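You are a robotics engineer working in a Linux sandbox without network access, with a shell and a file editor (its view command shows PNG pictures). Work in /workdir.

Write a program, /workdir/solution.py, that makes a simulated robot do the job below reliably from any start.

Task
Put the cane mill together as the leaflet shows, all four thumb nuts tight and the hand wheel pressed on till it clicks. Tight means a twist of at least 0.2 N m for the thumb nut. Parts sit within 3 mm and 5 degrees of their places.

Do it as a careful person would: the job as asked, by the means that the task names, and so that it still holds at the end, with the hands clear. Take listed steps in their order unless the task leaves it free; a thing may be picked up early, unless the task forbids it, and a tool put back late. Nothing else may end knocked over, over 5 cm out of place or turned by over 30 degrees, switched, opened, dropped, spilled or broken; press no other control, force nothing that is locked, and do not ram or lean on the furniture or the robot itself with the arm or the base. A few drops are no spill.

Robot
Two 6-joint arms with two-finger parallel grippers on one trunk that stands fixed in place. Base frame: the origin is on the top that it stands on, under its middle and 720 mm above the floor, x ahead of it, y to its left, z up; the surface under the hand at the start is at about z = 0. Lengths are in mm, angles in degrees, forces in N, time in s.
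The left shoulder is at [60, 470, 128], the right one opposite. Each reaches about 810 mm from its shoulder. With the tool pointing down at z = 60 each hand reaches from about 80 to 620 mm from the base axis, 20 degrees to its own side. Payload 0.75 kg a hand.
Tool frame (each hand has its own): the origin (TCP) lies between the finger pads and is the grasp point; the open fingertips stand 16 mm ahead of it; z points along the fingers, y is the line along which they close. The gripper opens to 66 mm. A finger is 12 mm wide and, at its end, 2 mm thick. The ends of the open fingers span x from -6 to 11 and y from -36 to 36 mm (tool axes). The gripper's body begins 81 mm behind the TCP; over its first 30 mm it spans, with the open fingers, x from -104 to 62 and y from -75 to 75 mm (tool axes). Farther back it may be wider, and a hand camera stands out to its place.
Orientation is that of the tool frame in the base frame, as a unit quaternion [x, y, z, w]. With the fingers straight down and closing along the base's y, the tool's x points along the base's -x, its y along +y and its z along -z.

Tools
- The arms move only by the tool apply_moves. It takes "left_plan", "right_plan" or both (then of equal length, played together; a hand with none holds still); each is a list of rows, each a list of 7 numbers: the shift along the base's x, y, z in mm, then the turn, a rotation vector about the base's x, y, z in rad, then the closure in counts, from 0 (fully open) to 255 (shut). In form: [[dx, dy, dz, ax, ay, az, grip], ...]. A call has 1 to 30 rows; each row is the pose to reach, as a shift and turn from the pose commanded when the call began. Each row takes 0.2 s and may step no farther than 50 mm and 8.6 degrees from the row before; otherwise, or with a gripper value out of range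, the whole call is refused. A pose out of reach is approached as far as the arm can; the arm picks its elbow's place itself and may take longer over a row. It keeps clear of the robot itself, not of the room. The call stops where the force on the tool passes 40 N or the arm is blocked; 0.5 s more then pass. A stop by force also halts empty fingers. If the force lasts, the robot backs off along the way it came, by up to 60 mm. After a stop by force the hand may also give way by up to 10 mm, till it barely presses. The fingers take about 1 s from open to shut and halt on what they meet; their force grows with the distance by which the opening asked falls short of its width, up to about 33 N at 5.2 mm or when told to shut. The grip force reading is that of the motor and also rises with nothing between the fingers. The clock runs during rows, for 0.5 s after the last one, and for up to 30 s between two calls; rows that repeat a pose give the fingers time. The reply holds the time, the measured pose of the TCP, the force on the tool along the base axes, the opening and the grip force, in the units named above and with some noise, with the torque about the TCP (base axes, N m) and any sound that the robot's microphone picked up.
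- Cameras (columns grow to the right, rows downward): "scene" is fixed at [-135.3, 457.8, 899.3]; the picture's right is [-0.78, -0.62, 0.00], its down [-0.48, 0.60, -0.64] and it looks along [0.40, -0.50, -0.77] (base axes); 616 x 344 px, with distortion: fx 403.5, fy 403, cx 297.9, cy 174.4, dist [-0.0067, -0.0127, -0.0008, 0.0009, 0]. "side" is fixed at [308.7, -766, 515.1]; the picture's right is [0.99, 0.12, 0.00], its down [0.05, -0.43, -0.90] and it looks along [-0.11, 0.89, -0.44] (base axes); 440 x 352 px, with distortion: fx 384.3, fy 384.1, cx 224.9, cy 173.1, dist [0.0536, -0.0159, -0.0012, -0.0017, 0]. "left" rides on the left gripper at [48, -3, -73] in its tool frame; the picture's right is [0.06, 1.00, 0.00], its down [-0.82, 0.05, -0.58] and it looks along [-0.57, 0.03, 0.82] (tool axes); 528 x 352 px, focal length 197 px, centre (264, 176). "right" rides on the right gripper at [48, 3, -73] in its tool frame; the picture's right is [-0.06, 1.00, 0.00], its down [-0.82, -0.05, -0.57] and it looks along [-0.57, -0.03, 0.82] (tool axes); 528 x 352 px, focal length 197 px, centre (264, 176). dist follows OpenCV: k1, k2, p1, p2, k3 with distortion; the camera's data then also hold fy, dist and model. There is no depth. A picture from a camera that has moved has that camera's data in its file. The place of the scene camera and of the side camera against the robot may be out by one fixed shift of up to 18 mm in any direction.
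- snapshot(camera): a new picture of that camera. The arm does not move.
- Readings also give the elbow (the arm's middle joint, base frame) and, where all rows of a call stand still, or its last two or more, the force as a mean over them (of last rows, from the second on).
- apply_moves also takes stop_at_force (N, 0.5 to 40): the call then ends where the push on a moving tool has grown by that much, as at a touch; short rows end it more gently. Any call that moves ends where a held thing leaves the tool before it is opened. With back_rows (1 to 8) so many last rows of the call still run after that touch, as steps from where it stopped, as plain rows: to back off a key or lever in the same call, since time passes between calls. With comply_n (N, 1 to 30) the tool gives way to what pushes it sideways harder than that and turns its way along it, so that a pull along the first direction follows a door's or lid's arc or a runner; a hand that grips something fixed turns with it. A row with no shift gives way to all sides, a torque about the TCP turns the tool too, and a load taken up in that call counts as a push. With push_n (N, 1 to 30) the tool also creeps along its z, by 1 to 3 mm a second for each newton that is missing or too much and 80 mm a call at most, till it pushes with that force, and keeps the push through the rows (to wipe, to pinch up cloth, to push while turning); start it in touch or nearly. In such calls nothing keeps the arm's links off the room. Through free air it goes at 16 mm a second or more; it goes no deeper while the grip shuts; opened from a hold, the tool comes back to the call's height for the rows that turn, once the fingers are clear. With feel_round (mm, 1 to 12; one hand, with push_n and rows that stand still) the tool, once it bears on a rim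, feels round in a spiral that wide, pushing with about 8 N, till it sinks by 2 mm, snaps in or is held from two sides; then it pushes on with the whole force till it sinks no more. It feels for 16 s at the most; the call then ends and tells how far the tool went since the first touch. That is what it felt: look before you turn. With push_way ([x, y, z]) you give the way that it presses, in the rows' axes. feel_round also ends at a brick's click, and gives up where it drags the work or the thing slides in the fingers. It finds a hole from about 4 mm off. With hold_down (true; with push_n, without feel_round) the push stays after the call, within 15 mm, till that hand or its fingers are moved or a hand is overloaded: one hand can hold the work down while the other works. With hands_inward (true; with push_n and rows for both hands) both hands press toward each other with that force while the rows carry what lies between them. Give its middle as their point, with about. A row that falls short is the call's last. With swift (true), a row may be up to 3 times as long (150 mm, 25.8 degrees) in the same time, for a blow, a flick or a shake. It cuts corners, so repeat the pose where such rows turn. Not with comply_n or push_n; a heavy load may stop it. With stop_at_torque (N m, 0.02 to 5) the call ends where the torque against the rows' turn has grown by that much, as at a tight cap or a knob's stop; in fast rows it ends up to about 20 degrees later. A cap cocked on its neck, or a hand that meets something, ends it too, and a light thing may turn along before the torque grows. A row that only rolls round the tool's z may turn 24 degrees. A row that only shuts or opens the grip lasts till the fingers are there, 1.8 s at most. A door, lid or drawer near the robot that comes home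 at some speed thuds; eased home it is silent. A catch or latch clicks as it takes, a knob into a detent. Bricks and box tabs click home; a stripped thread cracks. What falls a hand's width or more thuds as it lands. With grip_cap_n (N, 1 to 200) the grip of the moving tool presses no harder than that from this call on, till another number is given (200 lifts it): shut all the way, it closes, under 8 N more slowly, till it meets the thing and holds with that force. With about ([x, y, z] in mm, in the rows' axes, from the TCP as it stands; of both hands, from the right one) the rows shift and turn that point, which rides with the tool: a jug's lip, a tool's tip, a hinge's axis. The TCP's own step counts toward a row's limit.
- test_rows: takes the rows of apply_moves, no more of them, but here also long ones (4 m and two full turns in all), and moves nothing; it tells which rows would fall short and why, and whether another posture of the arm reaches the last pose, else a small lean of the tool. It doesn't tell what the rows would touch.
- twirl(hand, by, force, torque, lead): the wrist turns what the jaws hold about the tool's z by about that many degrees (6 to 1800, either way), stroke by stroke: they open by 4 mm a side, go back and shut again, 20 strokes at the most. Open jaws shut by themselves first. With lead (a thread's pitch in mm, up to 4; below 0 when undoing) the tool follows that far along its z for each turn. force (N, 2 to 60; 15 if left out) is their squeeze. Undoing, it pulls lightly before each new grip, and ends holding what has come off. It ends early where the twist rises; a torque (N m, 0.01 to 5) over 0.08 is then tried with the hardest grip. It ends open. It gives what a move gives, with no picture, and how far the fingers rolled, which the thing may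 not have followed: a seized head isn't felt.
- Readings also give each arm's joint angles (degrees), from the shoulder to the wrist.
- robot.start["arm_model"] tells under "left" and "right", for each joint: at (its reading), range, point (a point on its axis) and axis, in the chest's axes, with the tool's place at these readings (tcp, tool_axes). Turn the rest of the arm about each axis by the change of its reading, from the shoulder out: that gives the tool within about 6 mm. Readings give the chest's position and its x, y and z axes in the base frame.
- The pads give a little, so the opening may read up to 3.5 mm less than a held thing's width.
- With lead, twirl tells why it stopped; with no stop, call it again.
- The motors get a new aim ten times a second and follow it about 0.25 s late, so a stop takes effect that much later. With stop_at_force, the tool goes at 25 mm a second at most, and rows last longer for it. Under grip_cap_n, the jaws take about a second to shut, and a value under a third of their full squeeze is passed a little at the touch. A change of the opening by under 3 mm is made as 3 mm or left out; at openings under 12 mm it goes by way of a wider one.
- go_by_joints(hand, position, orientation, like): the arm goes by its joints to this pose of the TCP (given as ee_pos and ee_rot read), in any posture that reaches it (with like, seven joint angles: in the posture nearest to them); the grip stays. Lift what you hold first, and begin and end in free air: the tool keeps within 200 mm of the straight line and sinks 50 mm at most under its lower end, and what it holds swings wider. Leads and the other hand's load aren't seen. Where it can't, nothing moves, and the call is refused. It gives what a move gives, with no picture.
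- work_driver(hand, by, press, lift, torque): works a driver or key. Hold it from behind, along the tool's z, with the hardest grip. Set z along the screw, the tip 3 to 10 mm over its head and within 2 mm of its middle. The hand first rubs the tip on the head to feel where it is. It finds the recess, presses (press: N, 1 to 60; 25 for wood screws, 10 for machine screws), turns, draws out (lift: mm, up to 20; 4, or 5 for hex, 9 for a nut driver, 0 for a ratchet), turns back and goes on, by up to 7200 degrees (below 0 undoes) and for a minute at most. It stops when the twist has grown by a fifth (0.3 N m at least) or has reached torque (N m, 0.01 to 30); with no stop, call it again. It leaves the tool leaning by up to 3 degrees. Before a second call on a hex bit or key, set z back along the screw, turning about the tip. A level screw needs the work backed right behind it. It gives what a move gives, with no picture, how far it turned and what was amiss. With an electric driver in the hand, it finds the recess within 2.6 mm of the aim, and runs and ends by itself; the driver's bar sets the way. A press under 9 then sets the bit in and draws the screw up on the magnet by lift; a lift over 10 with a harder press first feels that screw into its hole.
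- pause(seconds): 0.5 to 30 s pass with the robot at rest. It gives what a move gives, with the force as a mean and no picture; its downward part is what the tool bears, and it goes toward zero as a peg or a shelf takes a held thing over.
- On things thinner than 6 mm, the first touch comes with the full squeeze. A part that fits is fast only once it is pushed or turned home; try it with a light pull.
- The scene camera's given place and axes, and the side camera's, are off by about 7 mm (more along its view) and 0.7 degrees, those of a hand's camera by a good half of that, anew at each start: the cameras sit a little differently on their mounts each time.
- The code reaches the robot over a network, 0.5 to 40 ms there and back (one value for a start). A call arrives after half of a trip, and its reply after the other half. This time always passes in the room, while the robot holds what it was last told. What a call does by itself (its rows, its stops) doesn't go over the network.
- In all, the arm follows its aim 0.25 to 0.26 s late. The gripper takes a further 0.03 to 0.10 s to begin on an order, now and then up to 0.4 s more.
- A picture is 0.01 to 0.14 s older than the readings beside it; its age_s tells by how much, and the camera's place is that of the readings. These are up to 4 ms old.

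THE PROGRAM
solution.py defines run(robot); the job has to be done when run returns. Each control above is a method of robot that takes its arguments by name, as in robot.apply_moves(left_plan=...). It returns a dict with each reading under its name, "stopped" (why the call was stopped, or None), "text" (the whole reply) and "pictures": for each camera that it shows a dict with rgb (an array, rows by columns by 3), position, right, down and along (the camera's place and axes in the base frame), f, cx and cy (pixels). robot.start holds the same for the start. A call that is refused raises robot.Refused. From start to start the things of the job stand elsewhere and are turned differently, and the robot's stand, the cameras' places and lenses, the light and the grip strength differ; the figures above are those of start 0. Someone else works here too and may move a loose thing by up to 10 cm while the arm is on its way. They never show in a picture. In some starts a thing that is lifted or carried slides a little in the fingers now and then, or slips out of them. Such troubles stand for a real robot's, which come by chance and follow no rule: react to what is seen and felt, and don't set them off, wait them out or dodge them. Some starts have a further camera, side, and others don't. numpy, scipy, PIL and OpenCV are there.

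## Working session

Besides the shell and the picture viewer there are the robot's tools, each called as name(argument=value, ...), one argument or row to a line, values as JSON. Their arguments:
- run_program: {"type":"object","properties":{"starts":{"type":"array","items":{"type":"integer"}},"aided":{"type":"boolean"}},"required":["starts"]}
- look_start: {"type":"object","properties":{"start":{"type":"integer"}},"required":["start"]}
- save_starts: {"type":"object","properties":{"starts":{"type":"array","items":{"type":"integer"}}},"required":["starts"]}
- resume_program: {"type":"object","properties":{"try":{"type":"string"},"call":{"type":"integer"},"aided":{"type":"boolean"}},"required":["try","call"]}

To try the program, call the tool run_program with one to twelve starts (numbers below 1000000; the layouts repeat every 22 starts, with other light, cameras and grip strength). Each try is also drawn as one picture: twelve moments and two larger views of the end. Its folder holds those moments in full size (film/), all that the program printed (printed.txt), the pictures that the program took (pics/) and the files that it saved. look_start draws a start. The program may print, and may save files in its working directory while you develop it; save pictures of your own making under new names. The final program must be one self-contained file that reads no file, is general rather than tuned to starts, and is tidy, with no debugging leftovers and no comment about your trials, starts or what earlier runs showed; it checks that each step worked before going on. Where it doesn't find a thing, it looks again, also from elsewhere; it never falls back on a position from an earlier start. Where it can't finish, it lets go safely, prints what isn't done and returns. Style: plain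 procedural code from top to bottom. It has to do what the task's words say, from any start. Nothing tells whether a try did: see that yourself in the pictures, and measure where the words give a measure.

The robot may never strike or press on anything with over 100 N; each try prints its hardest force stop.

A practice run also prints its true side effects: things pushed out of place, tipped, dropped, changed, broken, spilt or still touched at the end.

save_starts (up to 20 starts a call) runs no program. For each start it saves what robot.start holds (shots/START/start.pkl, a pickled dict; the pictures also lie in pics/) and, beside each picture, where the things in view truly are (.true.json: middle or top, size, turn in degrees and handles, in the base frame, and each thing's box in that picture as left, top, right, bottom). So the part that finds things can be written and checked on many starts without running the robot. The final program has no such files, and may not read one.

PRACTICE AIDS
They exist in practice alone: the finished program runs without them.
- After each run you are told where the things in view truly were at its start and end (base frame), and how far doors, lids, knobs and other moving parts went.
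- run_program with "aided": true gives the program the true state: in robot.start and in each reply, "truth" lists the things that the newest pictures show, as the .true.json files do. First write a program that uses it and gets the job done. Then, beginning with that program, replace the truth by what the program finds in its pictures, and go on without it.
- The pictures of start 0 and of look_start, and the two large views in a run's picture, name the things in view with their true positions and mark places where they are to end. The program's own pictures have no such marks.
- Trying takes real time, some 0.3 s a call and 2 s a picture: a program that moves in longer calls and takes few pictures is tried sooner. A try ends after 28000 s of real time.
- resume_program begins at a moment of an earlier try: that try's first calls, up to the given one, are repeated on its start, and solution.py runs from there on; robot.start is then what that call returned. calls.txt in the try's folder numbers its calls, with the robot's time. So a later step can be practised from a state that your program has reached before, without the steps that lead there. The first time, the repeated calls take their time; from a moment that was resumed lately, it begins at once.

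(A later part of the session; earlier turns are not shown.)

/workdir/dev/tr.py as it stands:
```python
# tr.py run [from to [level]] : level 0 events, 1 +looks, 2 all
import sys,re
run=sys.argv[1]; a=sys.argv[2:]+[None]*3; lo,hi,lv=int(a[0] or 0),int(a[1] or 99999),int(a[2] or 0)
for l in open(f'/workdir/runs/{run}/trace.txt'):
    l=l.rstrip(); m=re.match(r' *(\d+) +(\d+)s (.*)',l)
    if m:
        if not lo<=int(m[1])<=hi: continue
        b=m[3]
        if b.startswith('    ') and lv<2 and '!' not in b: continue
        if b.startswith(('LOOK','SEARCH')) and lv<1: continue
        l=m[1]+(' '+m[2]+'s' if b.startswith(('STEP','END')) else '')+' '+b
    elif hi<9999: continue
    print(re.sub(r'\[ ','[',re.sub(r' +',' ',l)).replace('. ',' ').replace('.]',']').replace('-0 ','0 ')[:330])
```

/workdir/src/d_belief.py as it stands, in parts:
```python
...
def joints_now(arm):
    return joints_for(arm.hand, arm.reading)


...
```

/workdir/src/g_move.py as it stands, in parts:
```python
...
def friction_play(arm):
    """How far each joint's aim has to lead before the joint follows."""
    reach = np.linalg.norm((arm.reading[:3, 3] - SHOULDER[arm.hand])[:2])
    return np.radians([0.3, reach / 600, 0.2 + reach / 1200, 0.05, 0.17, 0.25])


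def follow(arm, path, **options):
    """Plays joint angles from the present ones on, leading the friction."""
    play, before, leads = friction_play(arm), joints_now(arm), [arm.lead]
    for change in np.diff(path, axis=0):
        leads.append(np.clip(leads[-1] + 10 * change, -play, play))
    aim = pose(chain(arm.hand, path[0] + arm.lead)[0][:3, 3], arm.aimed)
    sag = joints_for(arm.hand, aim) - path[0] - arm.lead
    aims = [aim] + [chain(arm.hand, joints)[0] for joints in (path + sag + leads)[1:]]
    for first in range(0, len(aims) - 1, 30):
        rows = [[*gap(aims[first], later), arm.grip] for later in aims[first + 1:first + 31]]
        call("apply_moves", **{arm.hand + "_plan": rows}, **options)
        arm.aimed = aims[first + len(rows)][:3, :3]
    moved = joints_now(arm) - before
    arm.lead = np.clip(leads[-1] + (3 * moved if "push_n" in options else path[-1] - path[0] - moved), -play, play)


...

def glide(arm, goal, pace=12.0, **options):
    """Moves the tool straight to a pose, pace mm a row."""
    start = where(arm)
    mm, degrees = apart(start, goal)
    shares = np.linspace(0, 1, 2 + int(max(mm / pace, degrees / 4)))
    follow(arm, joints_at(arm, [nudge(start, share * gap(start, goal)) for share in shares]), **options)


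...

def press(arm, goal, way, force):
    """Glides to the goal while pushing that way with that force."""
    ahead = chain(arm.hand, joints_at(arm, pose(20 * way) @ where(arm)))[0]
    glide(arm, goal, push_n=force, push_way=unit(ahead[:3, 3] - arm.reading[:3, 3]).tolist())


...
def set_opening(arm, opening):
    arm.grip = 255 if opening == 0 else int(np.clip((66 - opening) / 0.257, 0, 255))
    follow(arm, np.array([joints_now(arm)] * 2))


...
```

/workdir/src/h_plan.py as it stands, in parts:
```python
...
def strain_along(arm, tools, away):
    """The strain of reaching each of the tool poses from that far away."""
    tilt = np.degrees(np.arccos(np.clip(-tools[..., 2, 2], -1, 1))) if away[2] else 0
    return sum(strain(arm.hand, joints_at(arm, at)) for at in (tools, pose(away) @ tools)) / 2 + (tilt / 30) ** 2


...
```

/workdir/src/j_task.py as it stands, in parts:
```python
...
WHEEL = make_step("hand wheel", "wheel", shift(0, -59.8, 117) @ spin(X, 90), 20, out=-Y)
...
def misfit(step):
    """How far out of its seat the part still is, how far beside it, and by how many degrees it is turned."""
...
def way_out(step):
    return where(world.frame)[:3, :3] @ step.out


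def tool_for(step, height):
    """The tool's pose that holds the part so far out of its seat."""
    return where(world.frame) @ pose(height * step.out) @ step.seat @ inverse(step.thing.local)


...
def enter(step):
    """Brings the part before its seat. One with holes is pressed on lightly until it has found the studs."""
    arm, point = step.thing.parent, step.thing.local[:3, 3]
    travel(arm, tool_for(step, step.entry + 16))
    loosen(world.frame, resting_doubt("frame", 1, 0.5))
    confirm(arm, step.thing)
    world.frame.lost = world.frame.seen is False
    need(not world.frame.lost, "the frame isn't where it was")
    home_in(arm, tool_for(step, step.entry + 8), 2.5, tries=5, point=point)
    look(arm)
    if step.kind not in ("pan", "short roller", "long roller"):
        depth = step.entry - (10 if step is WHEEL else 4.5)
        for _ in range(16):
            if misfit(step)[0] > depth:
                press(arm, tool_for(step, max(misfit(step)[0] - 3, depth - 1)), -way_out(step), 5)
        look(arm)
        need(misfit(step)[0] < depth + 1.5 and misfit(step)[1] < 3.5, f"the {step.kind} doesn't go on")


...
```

```bash
cd /workdir && python3 dev/tr.py 027_start0 0 9999 0 | cut -c1-220
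```

```text
360 1s STEP fit thumb nut 1
374 PICK_UP 7.2s None nut left cost 5.0 grip 0.5 z[15.8 0.2 -55.1] goal [299.1 39.2 166.8] slip [-0.8 -0.1 -0.2 0 -5.2 -0.1]
389 LET_GO 2.3s nut True [27.6 40.2 154.9] ax[0.1 0 57.3] frame [269.8 1.2 11.5]
389 23s STEP tighten thumb nut 1
389 PLAN_STROKES 0.2s left (-30, 150)
397 TWIST 0.9s 0.07
504 TWIST 4.5s 0.29
509 DONE [27 40.6 146.3] ax[-2.4 -2 57.2]
509 152s STEP fit thumb nut 2
525 PICK_UP 11.5s None nut right cost 7.0 grip 1.2 z[-4.3 22.9 -52.3] goal [240.7 -37.6 166.7] slip [-1.3 0 -1.4 -0.1 1 -0.2]
540 LET_GO 2.4s nut True [-27.6 -41.6 154.4] ax[-0.1 0.8 57.3] frame [270 0.9 11.6]
540 174s STEP tighten thumb nut 2
540 PLAN_STROKES 0.3s right (-150, 150)
547 TWIST 0.9s 0.11
632 TWIST 2.9s 0.53
637 DONE [-27.3 -39.8 146.4] ax[2 1.1 57.2]
637 256s STEP fit thumb nut 3
651 PICK_UP 7.6s None nut right cost 5.4 grip 0.5 z[-8 13.8 -55 ] goal [294.9 -40.6 166.6] slip [0.1 0.2 -0.1 -0.1 -3.7 0.5]
666 LET_GO 2.3s nut True [26.5 -40 154.5] ax[0 0 57.3] frame [269.5 1.4 11.8]
666 272s STEP tighten thumb nut 3
666 PLAN_STROKES 0.2s right (-150, 40)
674 TWIST 0.8s 0.07
801 TWIST 2.9s 0.39
806 DONE [26.6 -40.1 145.6] ax[0.7 0.3 57.3]
806 368s STEP fit thumb nut 4
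820 PICK_UP 8.6s None nut left cost 3.7 grip 0.5 z[-5.5 -14.8 -55.1] goal [245.8 43.1 167.3] slip [0.9 -0.1 -2.7 0 -4.9 -0.2]
834 LET_GO 2.1s nut True [-27.3 40.1 154.1] ax[-0.5 -0.4 57.3] frame [270.2 1.4 12.1]
834 386s STEP tighten thumb nut 4
834 PLAN_STROKES 0.4s left (-150, 150)
841 TWIST 0.8s 0.08
927 TWIST 3.3s 0.46
932 DONE [-27.5 39.4 145.8] ax[-0.3 0.9 57.3]
932 478s STEP tighten thumb nut 1
932 PLAN_STROKES 0.3s left (-30, 150)
939 TWIST 1.0s 0.05
952 TWIST 3.1s 0.47
957 DONE [26.8 40.6 146 ] ax[-1.6 -0.8 57.3]
957 491s STEP tighten thumb nut 2
957 PLAN_STROKES 0.4s right (-150, 150)
966 TWIST 0.9s 0.10
981 TWIST 3.4s 0.39
986 DONE [-27.2 -40.2 145.5] ax[0.6 1.1 57.3]
986 509s STEP tighten thumb nut 3
986 PLAN_STROKES 0.3s right (-150, 30)
993 TWIST 1.0s 0.10
1004 TWIST 3.6s 0.59
1009 DONE [26.9 -40.5 145.6] ax[-0.5 2.5 57.2]
1009 521s STEP tighten thumb nut 4
1009 PLAN_STROKES 0.4s left (-150, 150)
1018 TWIST 1.0s 0.08
1033 TWIST 3.5s 0.54
1038 DONE [-27.7 39.8 145.9] ax[0.6 0.2 57.3]
1038 541s STEP fit_wheel hand wheel
1049 PICK_UP 8.3s None wheel right cost 12.0 grip 0.0 z[3.5 57.2 0.1] goal [266.7 -58.5 129 ] slip [0.6 -0.1 -1.5 0.1 -0.1 0.1]
1078 l 8 [0 0 0] F [-6 27 2] w 0.0 push_n=24 hands_i=True wh[-2.7 -57.3 119.4] ax[6.5 -56.8 -3.6] ! heard: snap
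1078 r 8 [0 0 0] F [-13 -28 1] w 25.4 push_n=24 hands_i=True wh[-2.7 -57.3 119.4] ax[6.5 -56.8 -3.6] ! heard: snap
1093 LET_GO 4.2s wheel True [-1.1 -61 117.2] ax[0 -57.3 0.3] frame [270.4 1.6 11.9]
1093 DONE [-1.1 -61 117.2] ax[0 -57.3 0.3]
1096 632s END
```

```bash
cd /workdir && python3 dev/tr.py 027_start0 1049 9999 2 | cut -c1-150; python3 dev/tr.py 027_start0 600 633 2 | cut -c1-120
```

```text
1049 LOOK r wh+69* wh[-112.4 -258.8 48.3] ax[0.3 0.8 57.3]
1049 PICK_UP 8.3s None wheel right cost 12.0 grip 0.0 z[3.5 57.2 0.1] goal [266.7 -58.5 129 ] slip [0.6 -0.1 -1.5 0.1 -0.1 0.1]
1050 r 30 [-124.6 49.4 109 ] F [-1 2 2] w 27.1 wh[-231.8 -189.5 203.4] ax[37.8 -42.5 7.3]
1051 r 19 [205.2 89.8 -81.3] F [-3 -4 1] w 27.1 wh[-8.7 -93.2 112.1] ax[2 -57.2 2.2]
1052 LOOK r fr+63 bo+77 wh+62* co+64 wh[-8.7 -94.4 112.3] ax[2.1 -57.2 2.1]
1053 r 1 [5.6 9.7 3.3] F [-3 -3 3] w 27.1 wh[0.2 -87.2 113.6] ax[0 -57.3 0.8]
1054 r 1 [-0.2 -5.3 5.7] F [3 4 -7] w 27.1 wh[1.6 -88.1 116.6] ax[-0.3 -57.3 -0.1]
1055 LOOK r fr+57 bo+66 wh+63* wh[2 -87.6 116.8] ax[-0.4 -57.3 0.1]
1056 r 1 [-0.6 7.9 -4.6] F [-4 -4 0] w 27.1 push_n=5 wh[-0.1 -81.9 115.5] ax[0.1 -57.3 -0.1]
1057 r 1 [0.6 3.2 9.5] F [0 -2 -7] w 27.1 push_n=5 wh[0.9 -77.1 118.4] ax[0.1 -57.3 -0.1]
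1058 r 1 [-1 2.9 -10.7] F [-5 -9 5] w 27.1 push_n=5 wh[-0.3 -73.6 116.6] ax[0 -57.3 0.1]
1059 r 1 [0.4 3 0.2] F [-7 -15 4] w 26.9 push_n=5 wh[0.5 -72.8 116.2] ax[-0.1 -57.3 0 ]
1060 r 1 [0 3 -0.5] F [-6 -15 3] w 26.9 push_n=5 wh[0.6 -72.6 115.9] ax[0 -57.3 0 ]
1061 r 1 [-0.1 3.1 3.7] F [-5 -16 -1] w 26.9 push_n=5 wh[0.7 -72.4 115.8] ax[-0.1 -57.3 0.2]
1062 r 1 [-0.4 2.9 -4.4] F [-7 -19 5] w 26.9 push_n=5 wh[0.8 -72.2 115.9] ax[-0.3 -57.3 0.3]
1063 r 1 [-0.1 3.8 0.6] F [-3 -6 2] w 26.9 push_n=5 wh[-0.3 -70.1 116.3] ax[0.1 -57.3 -0.1]
1064 r 1 [0.8 1.4 9.2] F [-1 -3 -6] w 26.9 push_n=5 wh[-0.5 -65.3 116.4] ax[0.1 -57.3 0.5]
1065 LOOK r fr+60 bo+61 wh+65* co+60 wh[-1.8 -66.2 117.6] ax[6.1 -56.9 -3.7]
1066 l 1 [0.6 -0.4 1.3] F [0 -2 -2] w 38.9 wh[-1.7 -65.9 117.6] ax[6 -56.9 -3.6]
1067 l 30 [18.9 -239.6 -69.8] F [1 1 2] w 38.9 wh[-1.3 -65.5 118.3] ax[6 -56.9 -3.6]
1068 l 7 [44.2 -5.6 -34.7] F [1 2 3] w 38.9 wh[-1.2 -65.4 118.4] ax[6 -56.9 -3.6]
1069 LOOK l fr+69 wh+72 sa+74 nu+67 sh-30 lo-31 bl+73 wh[-1.2 -65.2 118.1] ax[6 -56.9 -3.7]
1070 l 1 [0 0 0] F [1 0 1] w 0.0 wh[-1.1 -65.2 118.3] ax[6 -56.9 -3.7]
1071 l 3 [0.6 -36.9 -5.3] F [-3 4 3] w 0.0 wh[-1.1 -65.1 118.5] ax[6 -56.9 -3.7]
1072 l 1 [5 0.7 13.1] F [-1 -1 -5] w 0.0 wh[-1 -65.1 118.5] ax[6 -56.9 -3.7]
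1073 l 1 [-1 5.3 -3.9] F [2 -3 -4] w 0.0 wh[-1 -65.1 118.5] ax[6 -56.9 -3.7]
1074 l 2 [0.3 -18.5 -4.9] F [-3 4 2] w 0.0 wh[-1 -65 118.5] ax[6 -56.9 -3.7]
1075 l 1 [-4.3 2 5.1] F [4 -2 -5] w 0.0 wh[-0.9 -65 118.4] ax[6 -56.9 -3.7]
1076 l 8 [0 0 0] F [-4 16 0] w 0.0 push_n=6 hands_i=True wh[-2.5 -58.6 119.5] ax[6.3 -56.8 -3.6]
1076 r 8 [0 0 0] F [-7 -15 0] w 25.4 push_n=6 hands_i=True wh[-2.5 -58.6 119.5] ax[6.3 -56.8 -3.6]
1077 l 8 [0 0 0] F [-3 18 0] w 0.0 push_n=16 hands_i=True wh[-2.5 -58.4 119.4] ax[6.3 -56.8 -3.5]
1077 r 8 [0 0 0] F [-9 -21 2] w 25.4 push_n=16 hands_i=True wh[-2.5 -58.4 119.4] ax[6.3 -56.8 -3.5]
1078 l 8 [0 0 0] F [-6 27 2] w 0.0 push_n=24 hands_i=True wh[-2.7 -57.3 119.4] ax[6.5 -56.8 -3.6] ! heard: snap
1078 r 8 [0 0 0] F [-13 -28 1] w 25.4 push_n=24 hands_i=True wh[-2.7 -57.3 119.4] ax[6.5 -56.8 -3.6] ! heard: snap
1079 go_by l 1 [0 0 0] F [-2 8 6] w 0.0 wh[-2.7 -55.9 119.5] ax[6.6 -56.8 -3.4]
1080 go_by r 1 [0 0 0] F [1 0 5] w 25.4 wh[-2.8 -55.5 119.4] ax[6.6 -56.8 -3.6]
1081 l 1 [0 9.8 3.2] F [2 -4 -4] w 0.0 wh[-2.8 -55.5 119.3] ax[6.6 -56.8 -3.6]
1082 l 2 [2.8 12.8 2.4] F [3 -4 -5] w 0.0 wh[-2.8 -55.6 119.3] ax[6.6 -56.8 -3.6]
1083 l 3 [1.4 26.7 0 ] F [4 -3 -4] w 0.0 wh[-3 -55.6 119.2] ax[6.6 -56.8 -3.6]
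1084 l 1 [3.5 -2.1 -5 ] F [-4 1 2] w 0.0 wh[-3 -55.6 119.1] ax[6.6 -56.8 -3.6]
1085 LOOK r fr-46 bo+70 wh+62* wh[-0.2 -55.8 117.3] ax[0.6 -57.3 0.9]
1086 r 4 [-0.9 -6.8 -7.7] F [3 7 9] w 25.4 wh[-0.6 -57.5 117 ] ax[0.1 -57.3 -0.4]
1087 r 1 [0.6 -2.2 7.1] F [4 7 1] w 25.4 wh[-0.7 -59.9 117.1] ax[0 -57.3 0.3]
1088 r 1 [0 0 -0] F [1 1 0] w 37.6 wh[-0.7 -63.4 111.9] ax[-0.4 -57.3 1.2]
1089 r 1 [-1.8 -10.8 -1.3] F [4 4 -3] w 37.8 [265.6 -99.6 117.1]
1090 r 1 [-1.1 -10.9 3 ] F [3 4 -6] w 37.6 [263.4 -110.2 119.3]
1091 r 2 [-1 -26.7 2.2] F [4 4 -4] w 37.6 [262.5 -136.7 122.8]
1092 r 1 [-0.2 -5.1 -7.2] F [1 2 3] w 37.6 [262.1 -142.5 120.2]
1093 LOOK r fr+66 bo+77 wh+72 sa+66
1093 LET_GO 4.2s wheel True [-1.1 -61 117.2] ax[0 -57.3 0.3] frame [270.4 1.6 11.9]
1093 DONE [-1.1 -61 117.2] ax[0 -57.3 0.3]
1094 l 30 [-100.8 177.2 79.8] F [0 0 -3] w 0.0 [178.9 310.2 199.3]
1095 l 7 [26.9 70.5 31.6] F [0 -2 -4] w 0.0 [205.9 380 232.9]
1096 r 27 [-23.3 -253.7 117.7] F [0 0 -4] w 37.6 [205.1 -381.6 227.9]
1096 632s END
600 LOOK r fr+74 bo+81 co+68 nu+66 nu+81 nu+69
601 r 1 [2.3 -9.4 10.8] F [4 10 2] w 38.9 [242.3 -41.1 183.8]
602 r 1 [-3.2 5.8 -6.5] F [-2 -6 -2] w 38.9 [241 -41.3 183.9]
603 r 1 [0.1 3.9 -5.1] F [-3 -9 -3] w 38.9 [240.5 -38.8 178.9]
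604 r 1 [0 0 0] F [-3 -9 0] w 25.4 [240.4 -37.8 179.2]
605 r 15 [0.1 0 -1 ] F [-1 -3 2] w 24.1 stop_at=0.15 [241 -36.9 178.1]
606 r 1 [0 0 -0] F [-1 -4 0] w 39.1 [241.4 -36 178.1]
607 r 15 [0 0 -0] F [4 8 1] w 39.1 [240 -33.4 174 ]
608 LOOK r fr+77 bo+82 co+67 nu+69 nu+83 nu+69
609 r 1 [4.3 -9.3 10.1] F [4 11 2] w 39.1 [243.8 -41.8 182.8]
610 r 1 [-2.5 5.9 -6.4] F [-4 -9 -4] w 39.1 [240.7 -40.7 182.3]
611 r 1 [0 3.5 -4.8] F [-2 -9 -3] w 39.1 [240.8 -37.6 178 ]
612 r 1 [0 0 0] F [0 -1 2] w 25.6 [241.7 -36.5 177.9]
613 r 15 [0.1 0 -1 ] F [2 4 7] w 24.1 stop_at=0.15 [240.3 -34.3 176.4]
614 r 1 [0 0 0] F [0 0 1] w 39.3 [240.4 -34.3 176.5]
615 r 15 [0 0 -0] F [3 8 5] w 39.3 [243.3 -33.3 174.1]
616 LOOK r fr+75 bo+81 co+63 nu+60 nu+81 nu+72
617 r 1 [-4.8 -9.1 9 ] F [4 10 2] w 39.3 [240 -41.4 178.7]
618 r 1 [2.2 6.4 -6.5] F [-3 -8 -2] w 39.3 [239.8 -40.8 178.9]
619 r 1 [0.9 2.7 -2.3] F [-3 -9 -3] w 39.3 [240.4 -38.5 176.4]
620 r 1 [0 0 0] F [-1 -6 0] w 25.8 [240.8 -37.5 176.5]
621 r 15 [0.1 0 -1 ] F [0 0 1] w 24.1 stop_at=0.15 [239.4 -36 176.1] stopped in row 5 (right hand): the torque grew by t
622 r 1 [0 0 -0] F [-1 -1 0] w 39.3 [239 -35.8 176 ]
623 r 5 [0 0 -0] F [-4 -7 -3] w 39.3 [237.7 -36.8 177.2]
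624 LOOK r fr+76 bo+80 wh+72 co+72 nu+70 nu+83 nu+73
625 r 1 [4.7 -3.5 2.8] F [3 11 2] w 39.3 [242 -35.6 174.2]
626 r 1 [-4.4 -1 2.6] F [4 9 3] w 39.3 [241.9 -39.6 176.3]
627 r 1 [0.1 5.2 -6.6] F [-4 -10 -2] w 39.3 [241.2 -38.3 176.4]
628 r 1 [0 0 0] F [-2 -9 1] w 24.4 [240.6 -37.4 176.4]
629 r 1 [0 0 -0] F [0 -7 1] w 24.6 [240.8 -37.2 176.5]
630 r 1 [0 0 -0] F [-1 -7 0] w 25.0 [241.2 -36.8 176.2]
631 r 1 [0 0 -0] F [0 -7 0] w 25.2 [241.6 -36.5 176.2]
632 r 1 [0 0 -0] F [2 0 3] w 25.4 [242.3 -36.3 176.5]
632 TWIST 2.9s 0.53
633 r 1 [0 0 -0] F [0 -1 1] w 38.4 [241.2 -35.8 176.3]
```

View /workdir/runs/027_start0/film.png

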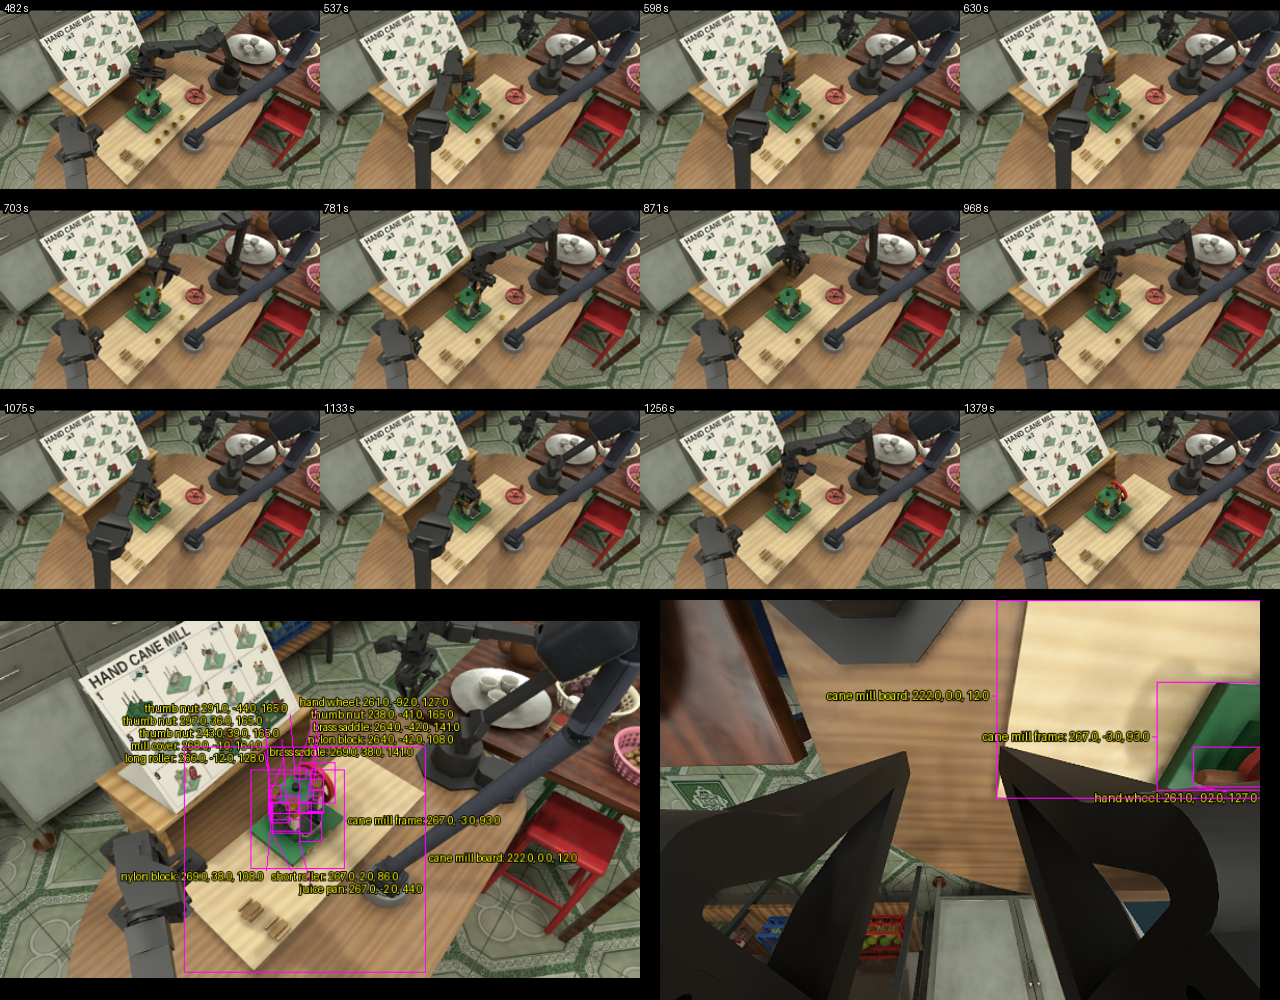

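```bash
cd /workdir && python3 dev/see.py 027_start0 1055,1065,1069,1085 2 1.2
```

```text
(no output)
```

View /tmp/m.png

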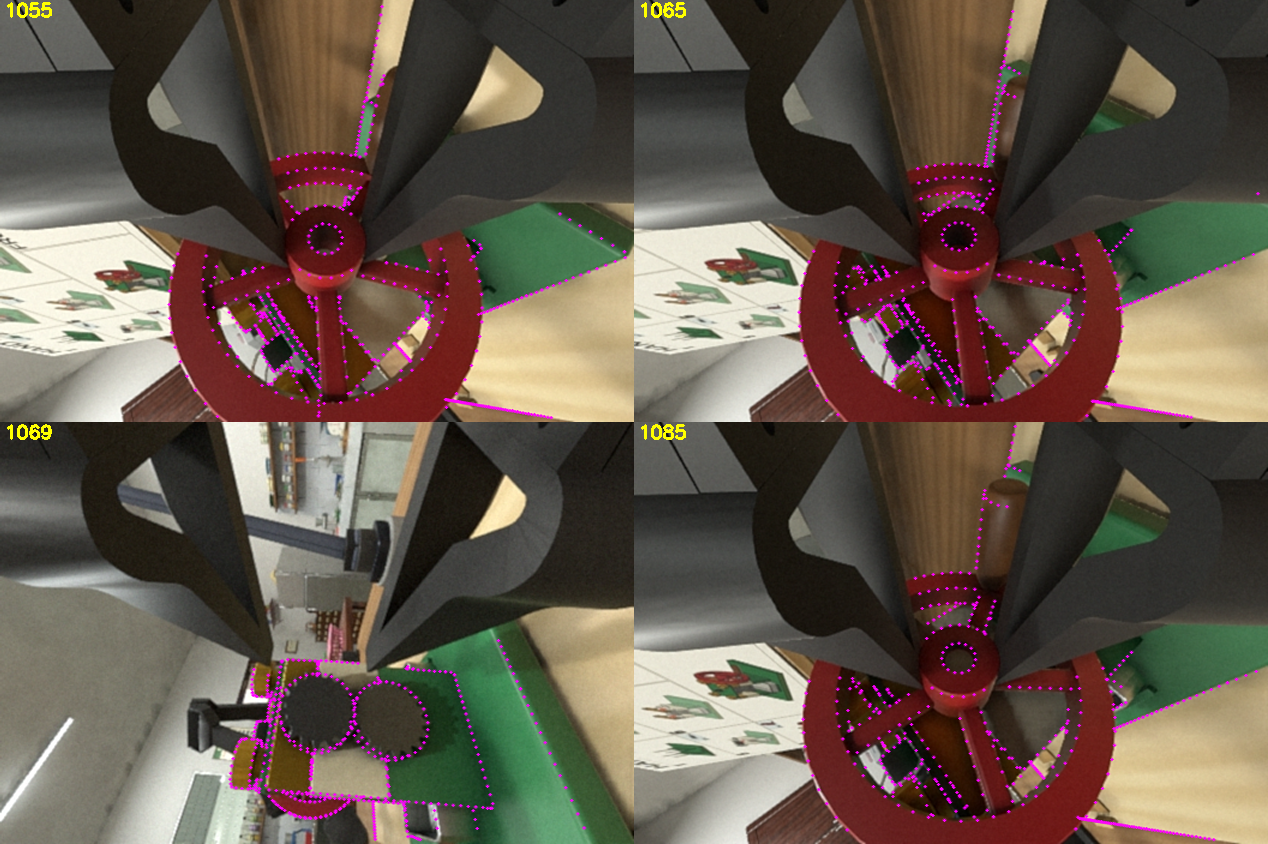

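```bash
cd /workdir && python3 - <<'E'
def sub(f,a,b,n=1):
    s=open(f).read(); assert a in s,(f,a); open(f,'w').write(s.replace(a,b) if n==0 else s.replace(a,b,n))
sub('src/h_plan.py',"if away[2] else 0","if away[2] > 1 else 0")
sub('src/g_move.py','''def follow(arm, path, **options):
    """Plays joint angles from the present ones on, leading the friction."""
    play, before, leads = friction_play(arm), joints_now(arm), [arm.lead]
''','''def follow(arm, path, lead=1.0, **options):
    """Plays joint angles from the present ones on, leading the friction by that share of it."""
    play, before, leads = lead * friction_play(arm), joints_now(arm), [arm.lead]
''')
sub('src/g_move.py','''    follow(arm, np.array([joints_now(arm)] * 2))''','''    follow(arm, np.array([joints_now(arm)] * 2), lead=0.2)''')
sub('src/g_move.py','''def glide(arm, goal, pace=12.0, **options):
    """Moves the tool straight to a pose, pace mm a row."""''','''def glide(arm, goal, pace=12.0, dwell=0, **options):
    """Moves the tool straight to a pose, pace mm a row, and dwells there for so many rows."""''')
sub('src/g_move.py','''    shares = np.linspace(0, 1, 2 + int(max(mm / pace, degrees / 4)))''','''    shares = np.r_[np.linspace(0, 1, 2 + int(max(mm / pace, degrees / 4))), np.ones(dwell)]''')
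sub('src/g_move.py','''def press(arm, goal, way, force):''','''def press(arm, goal, way, force, dwell=0):''')
sub('src/g_move.py','''    glide(arm, goal, push_n=force,''','''    glide(arm, goal, dwell=dwell, push_n=force,''')
sub('src/j_task.py','''        depth = step.entry - (10 if step is WHEEL else 4.5)
        for _ in range(16):
            if misfit(step)[0] > depth:
                press(arm, tool_for(step, max(misfit(step)[0] - 3, depth - 1)), -way_out(step), 5)
''','''        depth, before = step.entry - (10 if step is WHEEL else 4.5), np.inf
        for _ in range(18):
            height = misfit(step)[0]
            if height > depth:
                advance = 3 if height < before - 0.7 else 1
                press(arm, tool_for(step, max(height - advance, depth - 1)), -way_out(step), 5)
            before = height
''')
E
dev/mk.sh; (while true; do ps -eo rss,cmd | grep -v grep | grep -i python | awk '{printf "%d ",$1/1024}'; free -m | awk '/Mem/{print "| avail",$7}'; sleep 60; done > /tmp/mem.txt 2>&1 &)
```

```text
(no output)
```

run_program(
  starts=[1,2,3,4,5,6],
)

```text
start 1: the program ran to its end; ended at 159 s after 91 calls; force stops 3, the hardest at 45 N; side effects: mill tray is still touched; picture: runs/028_start1/film.png
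truly, at the start (base frame, mm): cane mill frame middle [254.0, -5.0, 93.0], turned -88.0 degrees; short roller middle [92.0, 217.0, 35.0], turned 2.0 degrees; long roller middle [166.0, 218.0, 35.0], turned 2.0 degrees; juice pan middle [279.0, 156.0, 24.0], turned -88.0 degrees; nylon block middle [279.0, 286.0, 33.0], turned -88.0 degrees; brass saddle middle [289.0, -156.0, 24.0], turned -88.0 degrees; nylon block middle [281.0, 231.0, 33.0], turned -88.0 degrees; brass saddle middle [154.0, -160.0, 24.0], turned -88.0 degrees; mill cover middle [295.0, -259.0, 23.0], turned -88.0 degrees; thumb nut middle [109.0, 80.0, 20.0], turned -88.0 degrees; thumb nut middle [111.0, 20.0, 20.0], turned -88.0 degrees; thumb nut middle [113.0, -39.0, 20.0], turned -88.0 degrees; thumb nut middle [115.0, -99.0, 20.0], turned -88.0 degrees; hand wheel middle [152.0, -265.0, 41.0], turned -88.0 degrees; cane mill leaflet middle [502.0, -3.0, 333.0], turned -93.0 degrees; cane mill board middle [209.0, -6.0, 12.0], turned -88.0 degrees
truly, at the end (base frame, mm): cane mill frame middle [254.0, -5.0, 93.0], turned -88.0 degrees; short roller middle [92.0, 217.0, 35.0], turned 2.0 degrees; long roller middle [166.0, 216.0, 35.0], turned 2.0 degrees; juice pan middle [255.0, -11.0, 206.0], turned -88.0 degrees; nylon block middle [280.0, 286.0, 33.0], turned -88.0 degrees; brass saddle middle [289.0, -156.0, 24.0], turned -88.0 degrees; nylon block middle [281.0, 231.0, 33.0], turned -88.0 degrees; brass saddle middle [154.0, -160.0, 24.0], turned -88.0 degrees; mill cover middle [295.0, -259.0, 23.0], turned -88.0 degrees; thumb nut middle [109.0, 80.0, 20.0], turned -88.0 degrees; thumb nut middle [111.0, 20.0, 20.0], turned -88.0 degrees; thumb nut middle [113.0, -40.0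, 20.0], turned -88.0 degrees; thumb nut middle [115.0, -99.0, 20.0], turned -88.0 degrees; hand wheel middle [152.0, -265.0, 41.0], turned -88.0 degrees; cane mill board middle [209.0, -6.0, 12.0], turned -88.0 degrees; cane mill leaflet middle [502.0, -3.0, 333.0], turned -93.0 degrees
juice pan: stopped in row 2 (left hand): the force on the tool passed its limit at 45 N (the readings are from after the stop); the commanded pose is now the measured one; trying again
juice pan: the pan isn't seen where it should be; trying again
juice pan: the pan isn't seen where it should be; trying again
juice pan: stopped in row 2 (left hand): the force on the tool passed its limit at 42 N (the readings are from after the stop); the commanded pose is now the measured one; trying again
juice pan: stopped in row 2 (left hand): the force on the tool passed its limit at 43 N (the readings are from after the stop); the commanded pose is now the measured one; trying again

start 2: the program ran to its end; ended at 183 s after 114 calls; force stops 6, the hardest at 57 N; side effects: mill tray is still touched; picture: runs/028_start2/film.png
truly, at the start (base frame, mm): cane mill frame middle [265.0, 26.0, 93.0], turned -93.0 degrees; short roller middle [121.0, 260.0, 35.0], turned -3.0 degrees; long roller middle [195.0, 256.0, 35.0], turned -3.0 degrees; juice pan middle [302.0, 185.0, 24.0], turned -93.0 degrees; nylon block middle [313.0, 314.0, 33.0], turned -93.0 degrees; brass saddle middle [287.0, -127.0, 24.0], turned -93.0 degrees; nylon block middle [311.0, 259.0, 33.0], turned -93.0 degrees; brass saddle middle [152.0, -121.0, 24.0], turned -93.0 degrees; mill cover middle [285.0, -230.0, 23.0], turned -93.0 degrees; thumb nut middle [127.0, 123.0, 20.0], turned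 -93.0 degrees; thumb nut middle [124.0, 63.0, 20.0], turned -93.0 degrees; thumb nut middle [121.0, 3.0, 20.0], turned -93.0 degrees; thumb nut middle [118.0, -57.0, 20.0], turned -93.0 degrees; hand wheel middle [142.0, -225.0, 41.0], turned -93.0 degrees; cane mill leaflet middle [510.0, 26.0, 333.0], turned -90.0 degrees; cane mill board middle [220.0, 28.0, 12.0], turned -93.0 degrees
truly, at the end (base frame, mm): cane mill frame middle [265.0, 26.0, 93.0], turned -93.0 degrees; short roller middle [121.0, 260.0, 35.0], turned -3.0 degrees; long roller middle [195.0, 255.0, 35.0], turned -3.0 degrees; juice pan middle [267.0, 25.0, 110.0], turned 88.0 degrees; nylon block middle [313.0, 314.0, 33.0], turned -93.0 degrees; brass saddle middle [287.0, -127.0, 24.0], turned -93.0 degrees; nylon block middle [311.0, 259.0, 33.0], turned -93.0 degrees; brass saddle middle [152.0, -121.0, 24.0], turned -93.0 degrees; mill cover middle [285.0, -230.0, 23.0], turned -93.0 degrees; thumb nut middle [127.0, 123.0, 20.0], turned -93.0 degrees; thumb nut middle [124.0, 63.0, 20.0], turned -93.0 degrees; thumb nut middle [121.0, 3.0, 20.0], turned -93.0 degrees; thumb nut middle [118.0, -57.0, 20.0], turned -93.0 degrees; hand wheel middle [142.0, -225.0, 41.0], turned -93.0 degrees; cane mill board middle [220.0, 28.0, 12.0], turned -93.0 degrees; cane mill leaflet middle [510.0, 26.0, 333.0], turned -90.0 degrees
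juice pan: stopped in row 4 (left hand): the force on the tool passed its limit at 47 N (the readings are from after the stop); the commanded pose is now the measured one; trying again
juice pan: stopped in row 4 (left hand): the force on the tool passed its limit at 54 N (the readings are from after the stop); the commanded pose is now the measured one; trying again
juice pan: stopped in row 4 (left hand): the force on the tool passed its limit at 48 N (the readings are from after the stop); the commanded pose is now the measured one; trying again
juice pan: stopped in row 4 (left hand): the force on the tool passed its limit at 49 N (the readings are from after the stop); the commanded pose is now the measured one; trying again
juice pan: stopped in row 4 (left hand): the force on the tool passed its limit at 49 N (the readings are from after the stop); the commanded pose is now the measured one; trying again

start 3: the program ran to its end; ended at 149 s after 81 calls; force stops 2, the hardest at 45 N; side effects: mill tray is still touched; picture: runs/028_start3/film.png
truly, at the start (base frame, mm): cane mill frame middle [260.0, 9.0, 93.0], turned -86.0 degrees; short roller middle [91.0, 225.0, 35.0], turned 4.0 degrees; long roller middle [165.0, 228.0, 35.0], turned 4.0 degrees; juice pan middle [279.0, 170.0, 24.0], turned -86.0 degrees; nylon block middle [275.0, 300.0, 33.0], turned -86.0 degrees; brass saddle middle [300.0, -141.0, 24.0], turned -86.0 degrees; nylon block middle [279.0, 246.0, 33.0], turned -86.0 degrees; brass saddle middle [165.0, -150.0, 24.0], turned -86.0 degrees; mill cover middle [310.0, -244.0, 23.0], turned -86.0 degrees; thumb nut middle [112.0, 89.0, 20.0], turned -86.0 degrees; thumb nut middle [116.0, 29.0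, 20.0], turned -86.0 degrees; thumb nut middle [120.0, -31.0, 20.0], turned -86.0 degrees; thumb nut middle [124.0, -91.0, 20.0], turned -86.0 degrees; hand wheel middle [167.0, -255.0, 41.0], turned -86.0 degrees; cane mill leaflet middle [511.0, 37.0, 333.0], turned -90.0 degrees; cane mill board middle [215.0, 6.0, 12.0], turned -86.0 degrees
truly, at the end (base frame, mm): cane mill frame middle [260.0, 9.0, 93.0], turned -86.0 degrees; short roller middle [91.0, 225.0, 35.0], turned 4.0 degrees; long roller middle [165.0, 227.0, 35.0], turned 4.0 degrees; juice pan middle [260.0, 2.0, 204.0], turned -86.0 degrees; nylon block middle [276.0, 300.0, 33.0], turned -86.0 degrees; brass saddle middle [300.0, -141.0, 24.0], turned -86.0 degrees; nylon block middle [279.0, 245.0, 33.0], turned -86.0 degrees; brass saddle middle [165.0, -150.0, 24.0], turned -86.0 degrees; mill cover middle [310.0, -244.0, 23.0], turned -86.0 degrees; thumb nut middle [112.0, 89.0, 20.0], turned -86.0 degrees; thumb nut middle [116.0, 29.0, 20.0], turned -86.0 degrees; thumb nut middle [120.0, -31.0, 20.0], turned -86.0 degrees; thumb nut middle [124.0, -91.0, 20.0], turned -86.0 degrees; hand wheel middle [167.0, -255.0, 41.0], turned -86.0 degrees; cane mill board middle [215.0, 6.0, 12.0], turned -86.0 degrees; cane mill leaflet middle [511.0, 37.0, 333.0], turned -90.0 degrees
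juice pan: stopped in row 2 (left hand): the force on the tool passed its limit at 45 N (the readings are from after the stop); the commanded pose is now the measured one; trying again
juice pan: the pan isn't seen where it should be; trying again
juice pan: the pan isn't seen where it should be; trying again
juice pan: stopped in row 2 (left hand): the force on the tool passed its limit at 44 N (the readings are from after the stop); the commanded pose is now the measured one; trying again
juice pan: the pan isn't seen where it should be; trying again

start 4: the program ran to its end; ended at 114 s after 44 calls; force stops 0; side effects: none; picture: runs/028_start4/film.png
truly, at the start (base frame, mm): cane mill frame middle [259.0, -30.0, 93.0], turned -89.0 degrees; short roller middle [100.0, 194.0, 35.0], turned 1.0 degrees; long roller middle [174.0, 194.0, 35.0], turned 1.0 degrees; juice pan middle [285.0, 130.0, 24.0], turned -89.0 degrees; nylon block middle [288.0, 261.0, 33.0], turned -89.0 degrees; brass saddle middle [292.0, -181.0, 24.0], turned -89.0 degrees; nylon block middle [289.0, 206.0, 33.0], turned -89.0 degrees; brass saddle middle [157.0, -184.0, 24.0], turned -89.0 degrees; mill cover middle [297.0, -284.0, 23.0], turned -89.0 degrees; thumb nut middle [115.0, 57.0, 20.0], turned -89.0 degrees; thumb nut middle [116.0, -3.0, 20.0], turned -89.0 degrees; thumb nut middle [118.0, -63.0, 20.0], turned -89.0 degrees; thumb nut middle [119.0, -123.0, 20.0], turned -89.0 degrees; hand wheel middle [154.0, -289.0, 41.0], turned -89.0 degrees; cane mill leaflet middle [496.0, 18.0, 333.0], turned -90.0 degrees; cane mill board middle [214.0, -31.0, 12.0], turned -89.0 degrees
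truly, at the end (base frame, mm): cane mill frame middle [259.0, -30.0, 93.0], turned -89.0 degrees; short roller middle [100.0, 194.0, 35.0], turned 1.0 degrees; long roller middle [174.0, 194.0, 35.0], turned 1.0 degrees; juice pan middle [285.0, 130.0, 24.0], turned -89.0 degrees; nylon block middle [288.0, 261.0, 33.0], turned -89.0 degrees; brass saddle middle [292.0, -181.0, 24.0], turned -89.0 degrees; nylon block middle [289.0, 206.0, 33.0], turned -89.0 degrees; brass saddle middle [157.0, -184.0, 24.0], turned -89.0 degrees; mill cover middle [297.0, -284.0, 23.0], turned -89.0 degrees; thumb nut middle [115.0, 57.0, 20.0], turned -89.0 degrees; thumb nut middle [116.0, -3.0, 20.0], turned -89.0 degrees; thumb nut middle [118.0, -63.0, 20.0], turned -89.0 degrees; thumb nut middle [119.0, -123.0, 20.0], turned -89.0 degrees; hand wheel middle [154.0, -289.0, 41.0], turned -89.0 degrees; cane mill leaflet middle [496.0, 18.0, 333.0], turned -90.0 degrees; cane mill board middle [214.0, -31.0, 12.0], turned -89.0 degrees
juice pan: no hand can take the pan; trying again
juice pan: no hand can take the pan; trying again
juice pan: no hand can take the pan; trying again

start 5: the program ran to its end; ended at 194 s after 118 calls; force stops 6, the hardest at 46 N; side effects: mill tray is still touched; mill frame is still touched; picture: runs/028_start5/film.png
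truly, at the start (base frame, mm): cane mill frame middle [255.0, 32.0, 93.0], turned -89.0 degrees; short roller middle [98.0, 257.0, 35.0], turned 1.0 degrees; long roller middle [172.0, 256.0, 35.0], turned 1.0 degrees; juice pan middle [283.0, 192.0, 24.0], turned -89.0 degrees; nylon block middle [286.0, 322.0, 33.0], turned -89.0 degrees; brass saddle middle [287.0, -120.0, 24.0], turned -89.0 degrees; nylon block middle [287.0, 267.0, 33.0], turned -89.0 degrees; brass saddle middle [152.0, -121.0, 24.0], turned -89.0 degrees; mill cover middle [292.0, -223.0, 23.0], turned -89.0 degrees; thumb nut middle [112.0, 120.0, 20.0], turned -89.0 degrees; thumb nut middle [113.0, 60.0, 20.0], turned -89.0 degrees; thumb nut middle [114.0, 0.0, 20.0], turned -89.0 degrees; thumb nut middle [115.0, -60.0, 20.0], turned -89.0 degrees; hand wheel middle [149.0, -226.0, 41.0], turned -89.0 degrees; cane mill leaflet middle [500.0, 12.0, 333.0], turned -88.0 degrees; cane mill board middle [210.0, 31.0, 12.0], turned -89.0 degrees
truly, at the end (base frame, mm): cane mill frame middle [254.0, 33.0, 93.0], turned -88.0 degrees; short roller middle [98.0, 257.0, 35.0], turned 1.0 degrees; long roller middle [172.0, 254.0, 35.0], turned 1.0 degrees; juice pan middle [264.0, 32.0, 65.0], turned 92.0 degrees; nylon block middle [287.0, 322.0, 33.0], turned -89.0 degrees; brass saddle middle [287.0, -120.0, 24.0], turned -89.0 degrees; nylon block middle [287.0, 267.0, 33.0], turned -89.0 degrees; brass saddle middle [152.0, -122.0, 24.0], turned -89.0 degrees; mill cover middle [292.0, -223.0, 23.0], turned -89.0 degrees; thumb nut middle [112.0, 120.0, 20.0], turned -89.0 degrees; thumb nut middle [113.0, 60.0, 20.0], turned -89.0 degrees; thumb nut middle [114.0, 0.0, 20.0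], turned -89.0 degrees; thumb nut middle [115.0, -60.0, 20.0], turned -89.0 degrees; hand wheel middle [149.0, -226.0, 41.0], turned -89.0 degrees; cane mill board middle [210.0, 31.0, 12.0], turned -89.0 degrees; cane mill leaflet middle [500.0, 12.0, 333.0], turned -88.0 degrees
juice pan: stopped in row 1 (left hand): the force on the tool passed its limit at 45 N (the readings are from after the stop); the commanded pose is now the measured one; trying again
juice pan: stopped in row 4 (left hand): the force on the tool passed its limit at 44 N (the readings are from after the stop); the commanded pose is now the measured one; trying again
juice pan: stopped in row 4 (left hand): the force on the tool passed its limit at 46 N (the readings are from after the stop); the commanded pose is now the measured one; trying again
juice pan: stopped in row 2 (left hand): the force on the tool passed its limit at 43 N (the readings are from after the stop); the commanded pose is now the measured one; trying again
juice pan: stopped in row 3 (left hand): the force on the tool passed its limit at 46 N (the readings are from after the stop); the commanded pose is now the measured one; trying again

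start 6: the program ran to its end; ended at 204 s after 132 calls; force stops 6, the hardest at 43 N; side effects: mill tray is still touched; picture: runs/028_start6/film.png
truly, at the start (base frame, mm): cane mill frame middle [259.0, 11.0, 93.0], turned -89.0 degrees; short roller middle [101.0, 236.0, 35.0], turned 1.0 degrees; long roller middle [175.0, 236.0, 35.0], turned 1.0 degrees; juice pan middle [286.0, 172.0, 24.0], turned -89.0 degrees; nylon block middle [289.0, 302.0, 33.0], turned -89.0 degrees; brass saddle middle [291.0, -140.0, 24.0], turned -89.0 degrees; nylon block middle [290.0, 247.0, 33.0], turned -89.0 degrees; brass saddle middle [156.0, -142.0, 24.0], turned -89.0 degrees; mill cover middle [295.0, -243.0, 23.0], turned -89.0 degrees; thumb nut middle [115.0, 99.0, 20.0], turned -89.0 degrees; thumb nut middle [116.0, 39.0, 20.0], turned -89.0 degrees; thumb nut middle [117.0, -21.0, 20.0], turned -89.0 degrees; thumb nut middle [118.0, -81.0, 20.0], turned -89.0 degrees; hand wheel middle [152.0, -247.0, 41.0], turned -89.0 degrees; cane mill leaflet middle [501.0, 20.0, 333.0], turned -93.0 degrees; cane mill board middle [214.0, 11.0, 12.0], turned -89.0 degrees
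truly, at the end (base frame, mm): cane mill frame middle [245.0, 16.0, 93.0], turned -88.0 degrees; short roller middle [101.0, 236.0, 35.0], turned 1.0 degrees; long roller middle [175.0, 233.0, 35.0], turned 1.0 degrees; juice pan middle [243.0, 16.0, 61.0], turned -89.0 degrees; nylon block middle [289.0, 302.0, 33.0], turned -89.0 degrees; brass saddle middle [291.0, -140.0, 24.0], turned -89.0 degrees; nylon block middle [290.0, 247.0, 33.0], turned -89.0 degrees; brass saddle middle [156.0, -142.0, 24.0], turned -89.0 degrees; mill cover middle [295.0, -243.0, 23.0], turned -89.0 degrees; thumb nut middle [115.0, 99.0, 20.0], turned -89.0 degrees; thumb nut middle [116.0, 39.0, 20.0], turned -89.0 degrees; thumb nut middle [117.0, -21.0, 20.0], turned -89.0 degrees; thumb nut middle [118.0, -81.0, 20.0], turned -89.0 degrees; hand wheel middle [152.0, -247.0, 41.0], turned -89.0 degrees; cane mill board middle [214.0, 11.0, 12.0], turned -89.0 degrees; cane mill leaflet middle [501.0, 20.0, 333.0], turned -93.0 degrees
juice pan: stopped in row 1 (left hand): the force on the tool passed its limit at 40 N (the readings are from after the stop); the commanded pose is now the measured one; trying again
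juice pan: stopped in row 1 (left hand): the force on the tool passed its limit at 40 N (the readings are from after the stop); the commanded pose is now the measured one; trying again
juice pan: stopped in row 2 (left hand): the force on the tool passed its limit at 40 N (the readings are from after the stop); the commanded pose is now the measured one; trying again
juice pan: stopped in row 1 (left hand): the force on the tool passed its limit at 43 N (the readings are from after the stop); the commanded pose is now the measured one; trying again
juice pan: stopped in row 2 (left hand): the force on the tool passed its limit at 40 N (the readings are from after the stop); the commanded pose is now the measured one; trying again
```

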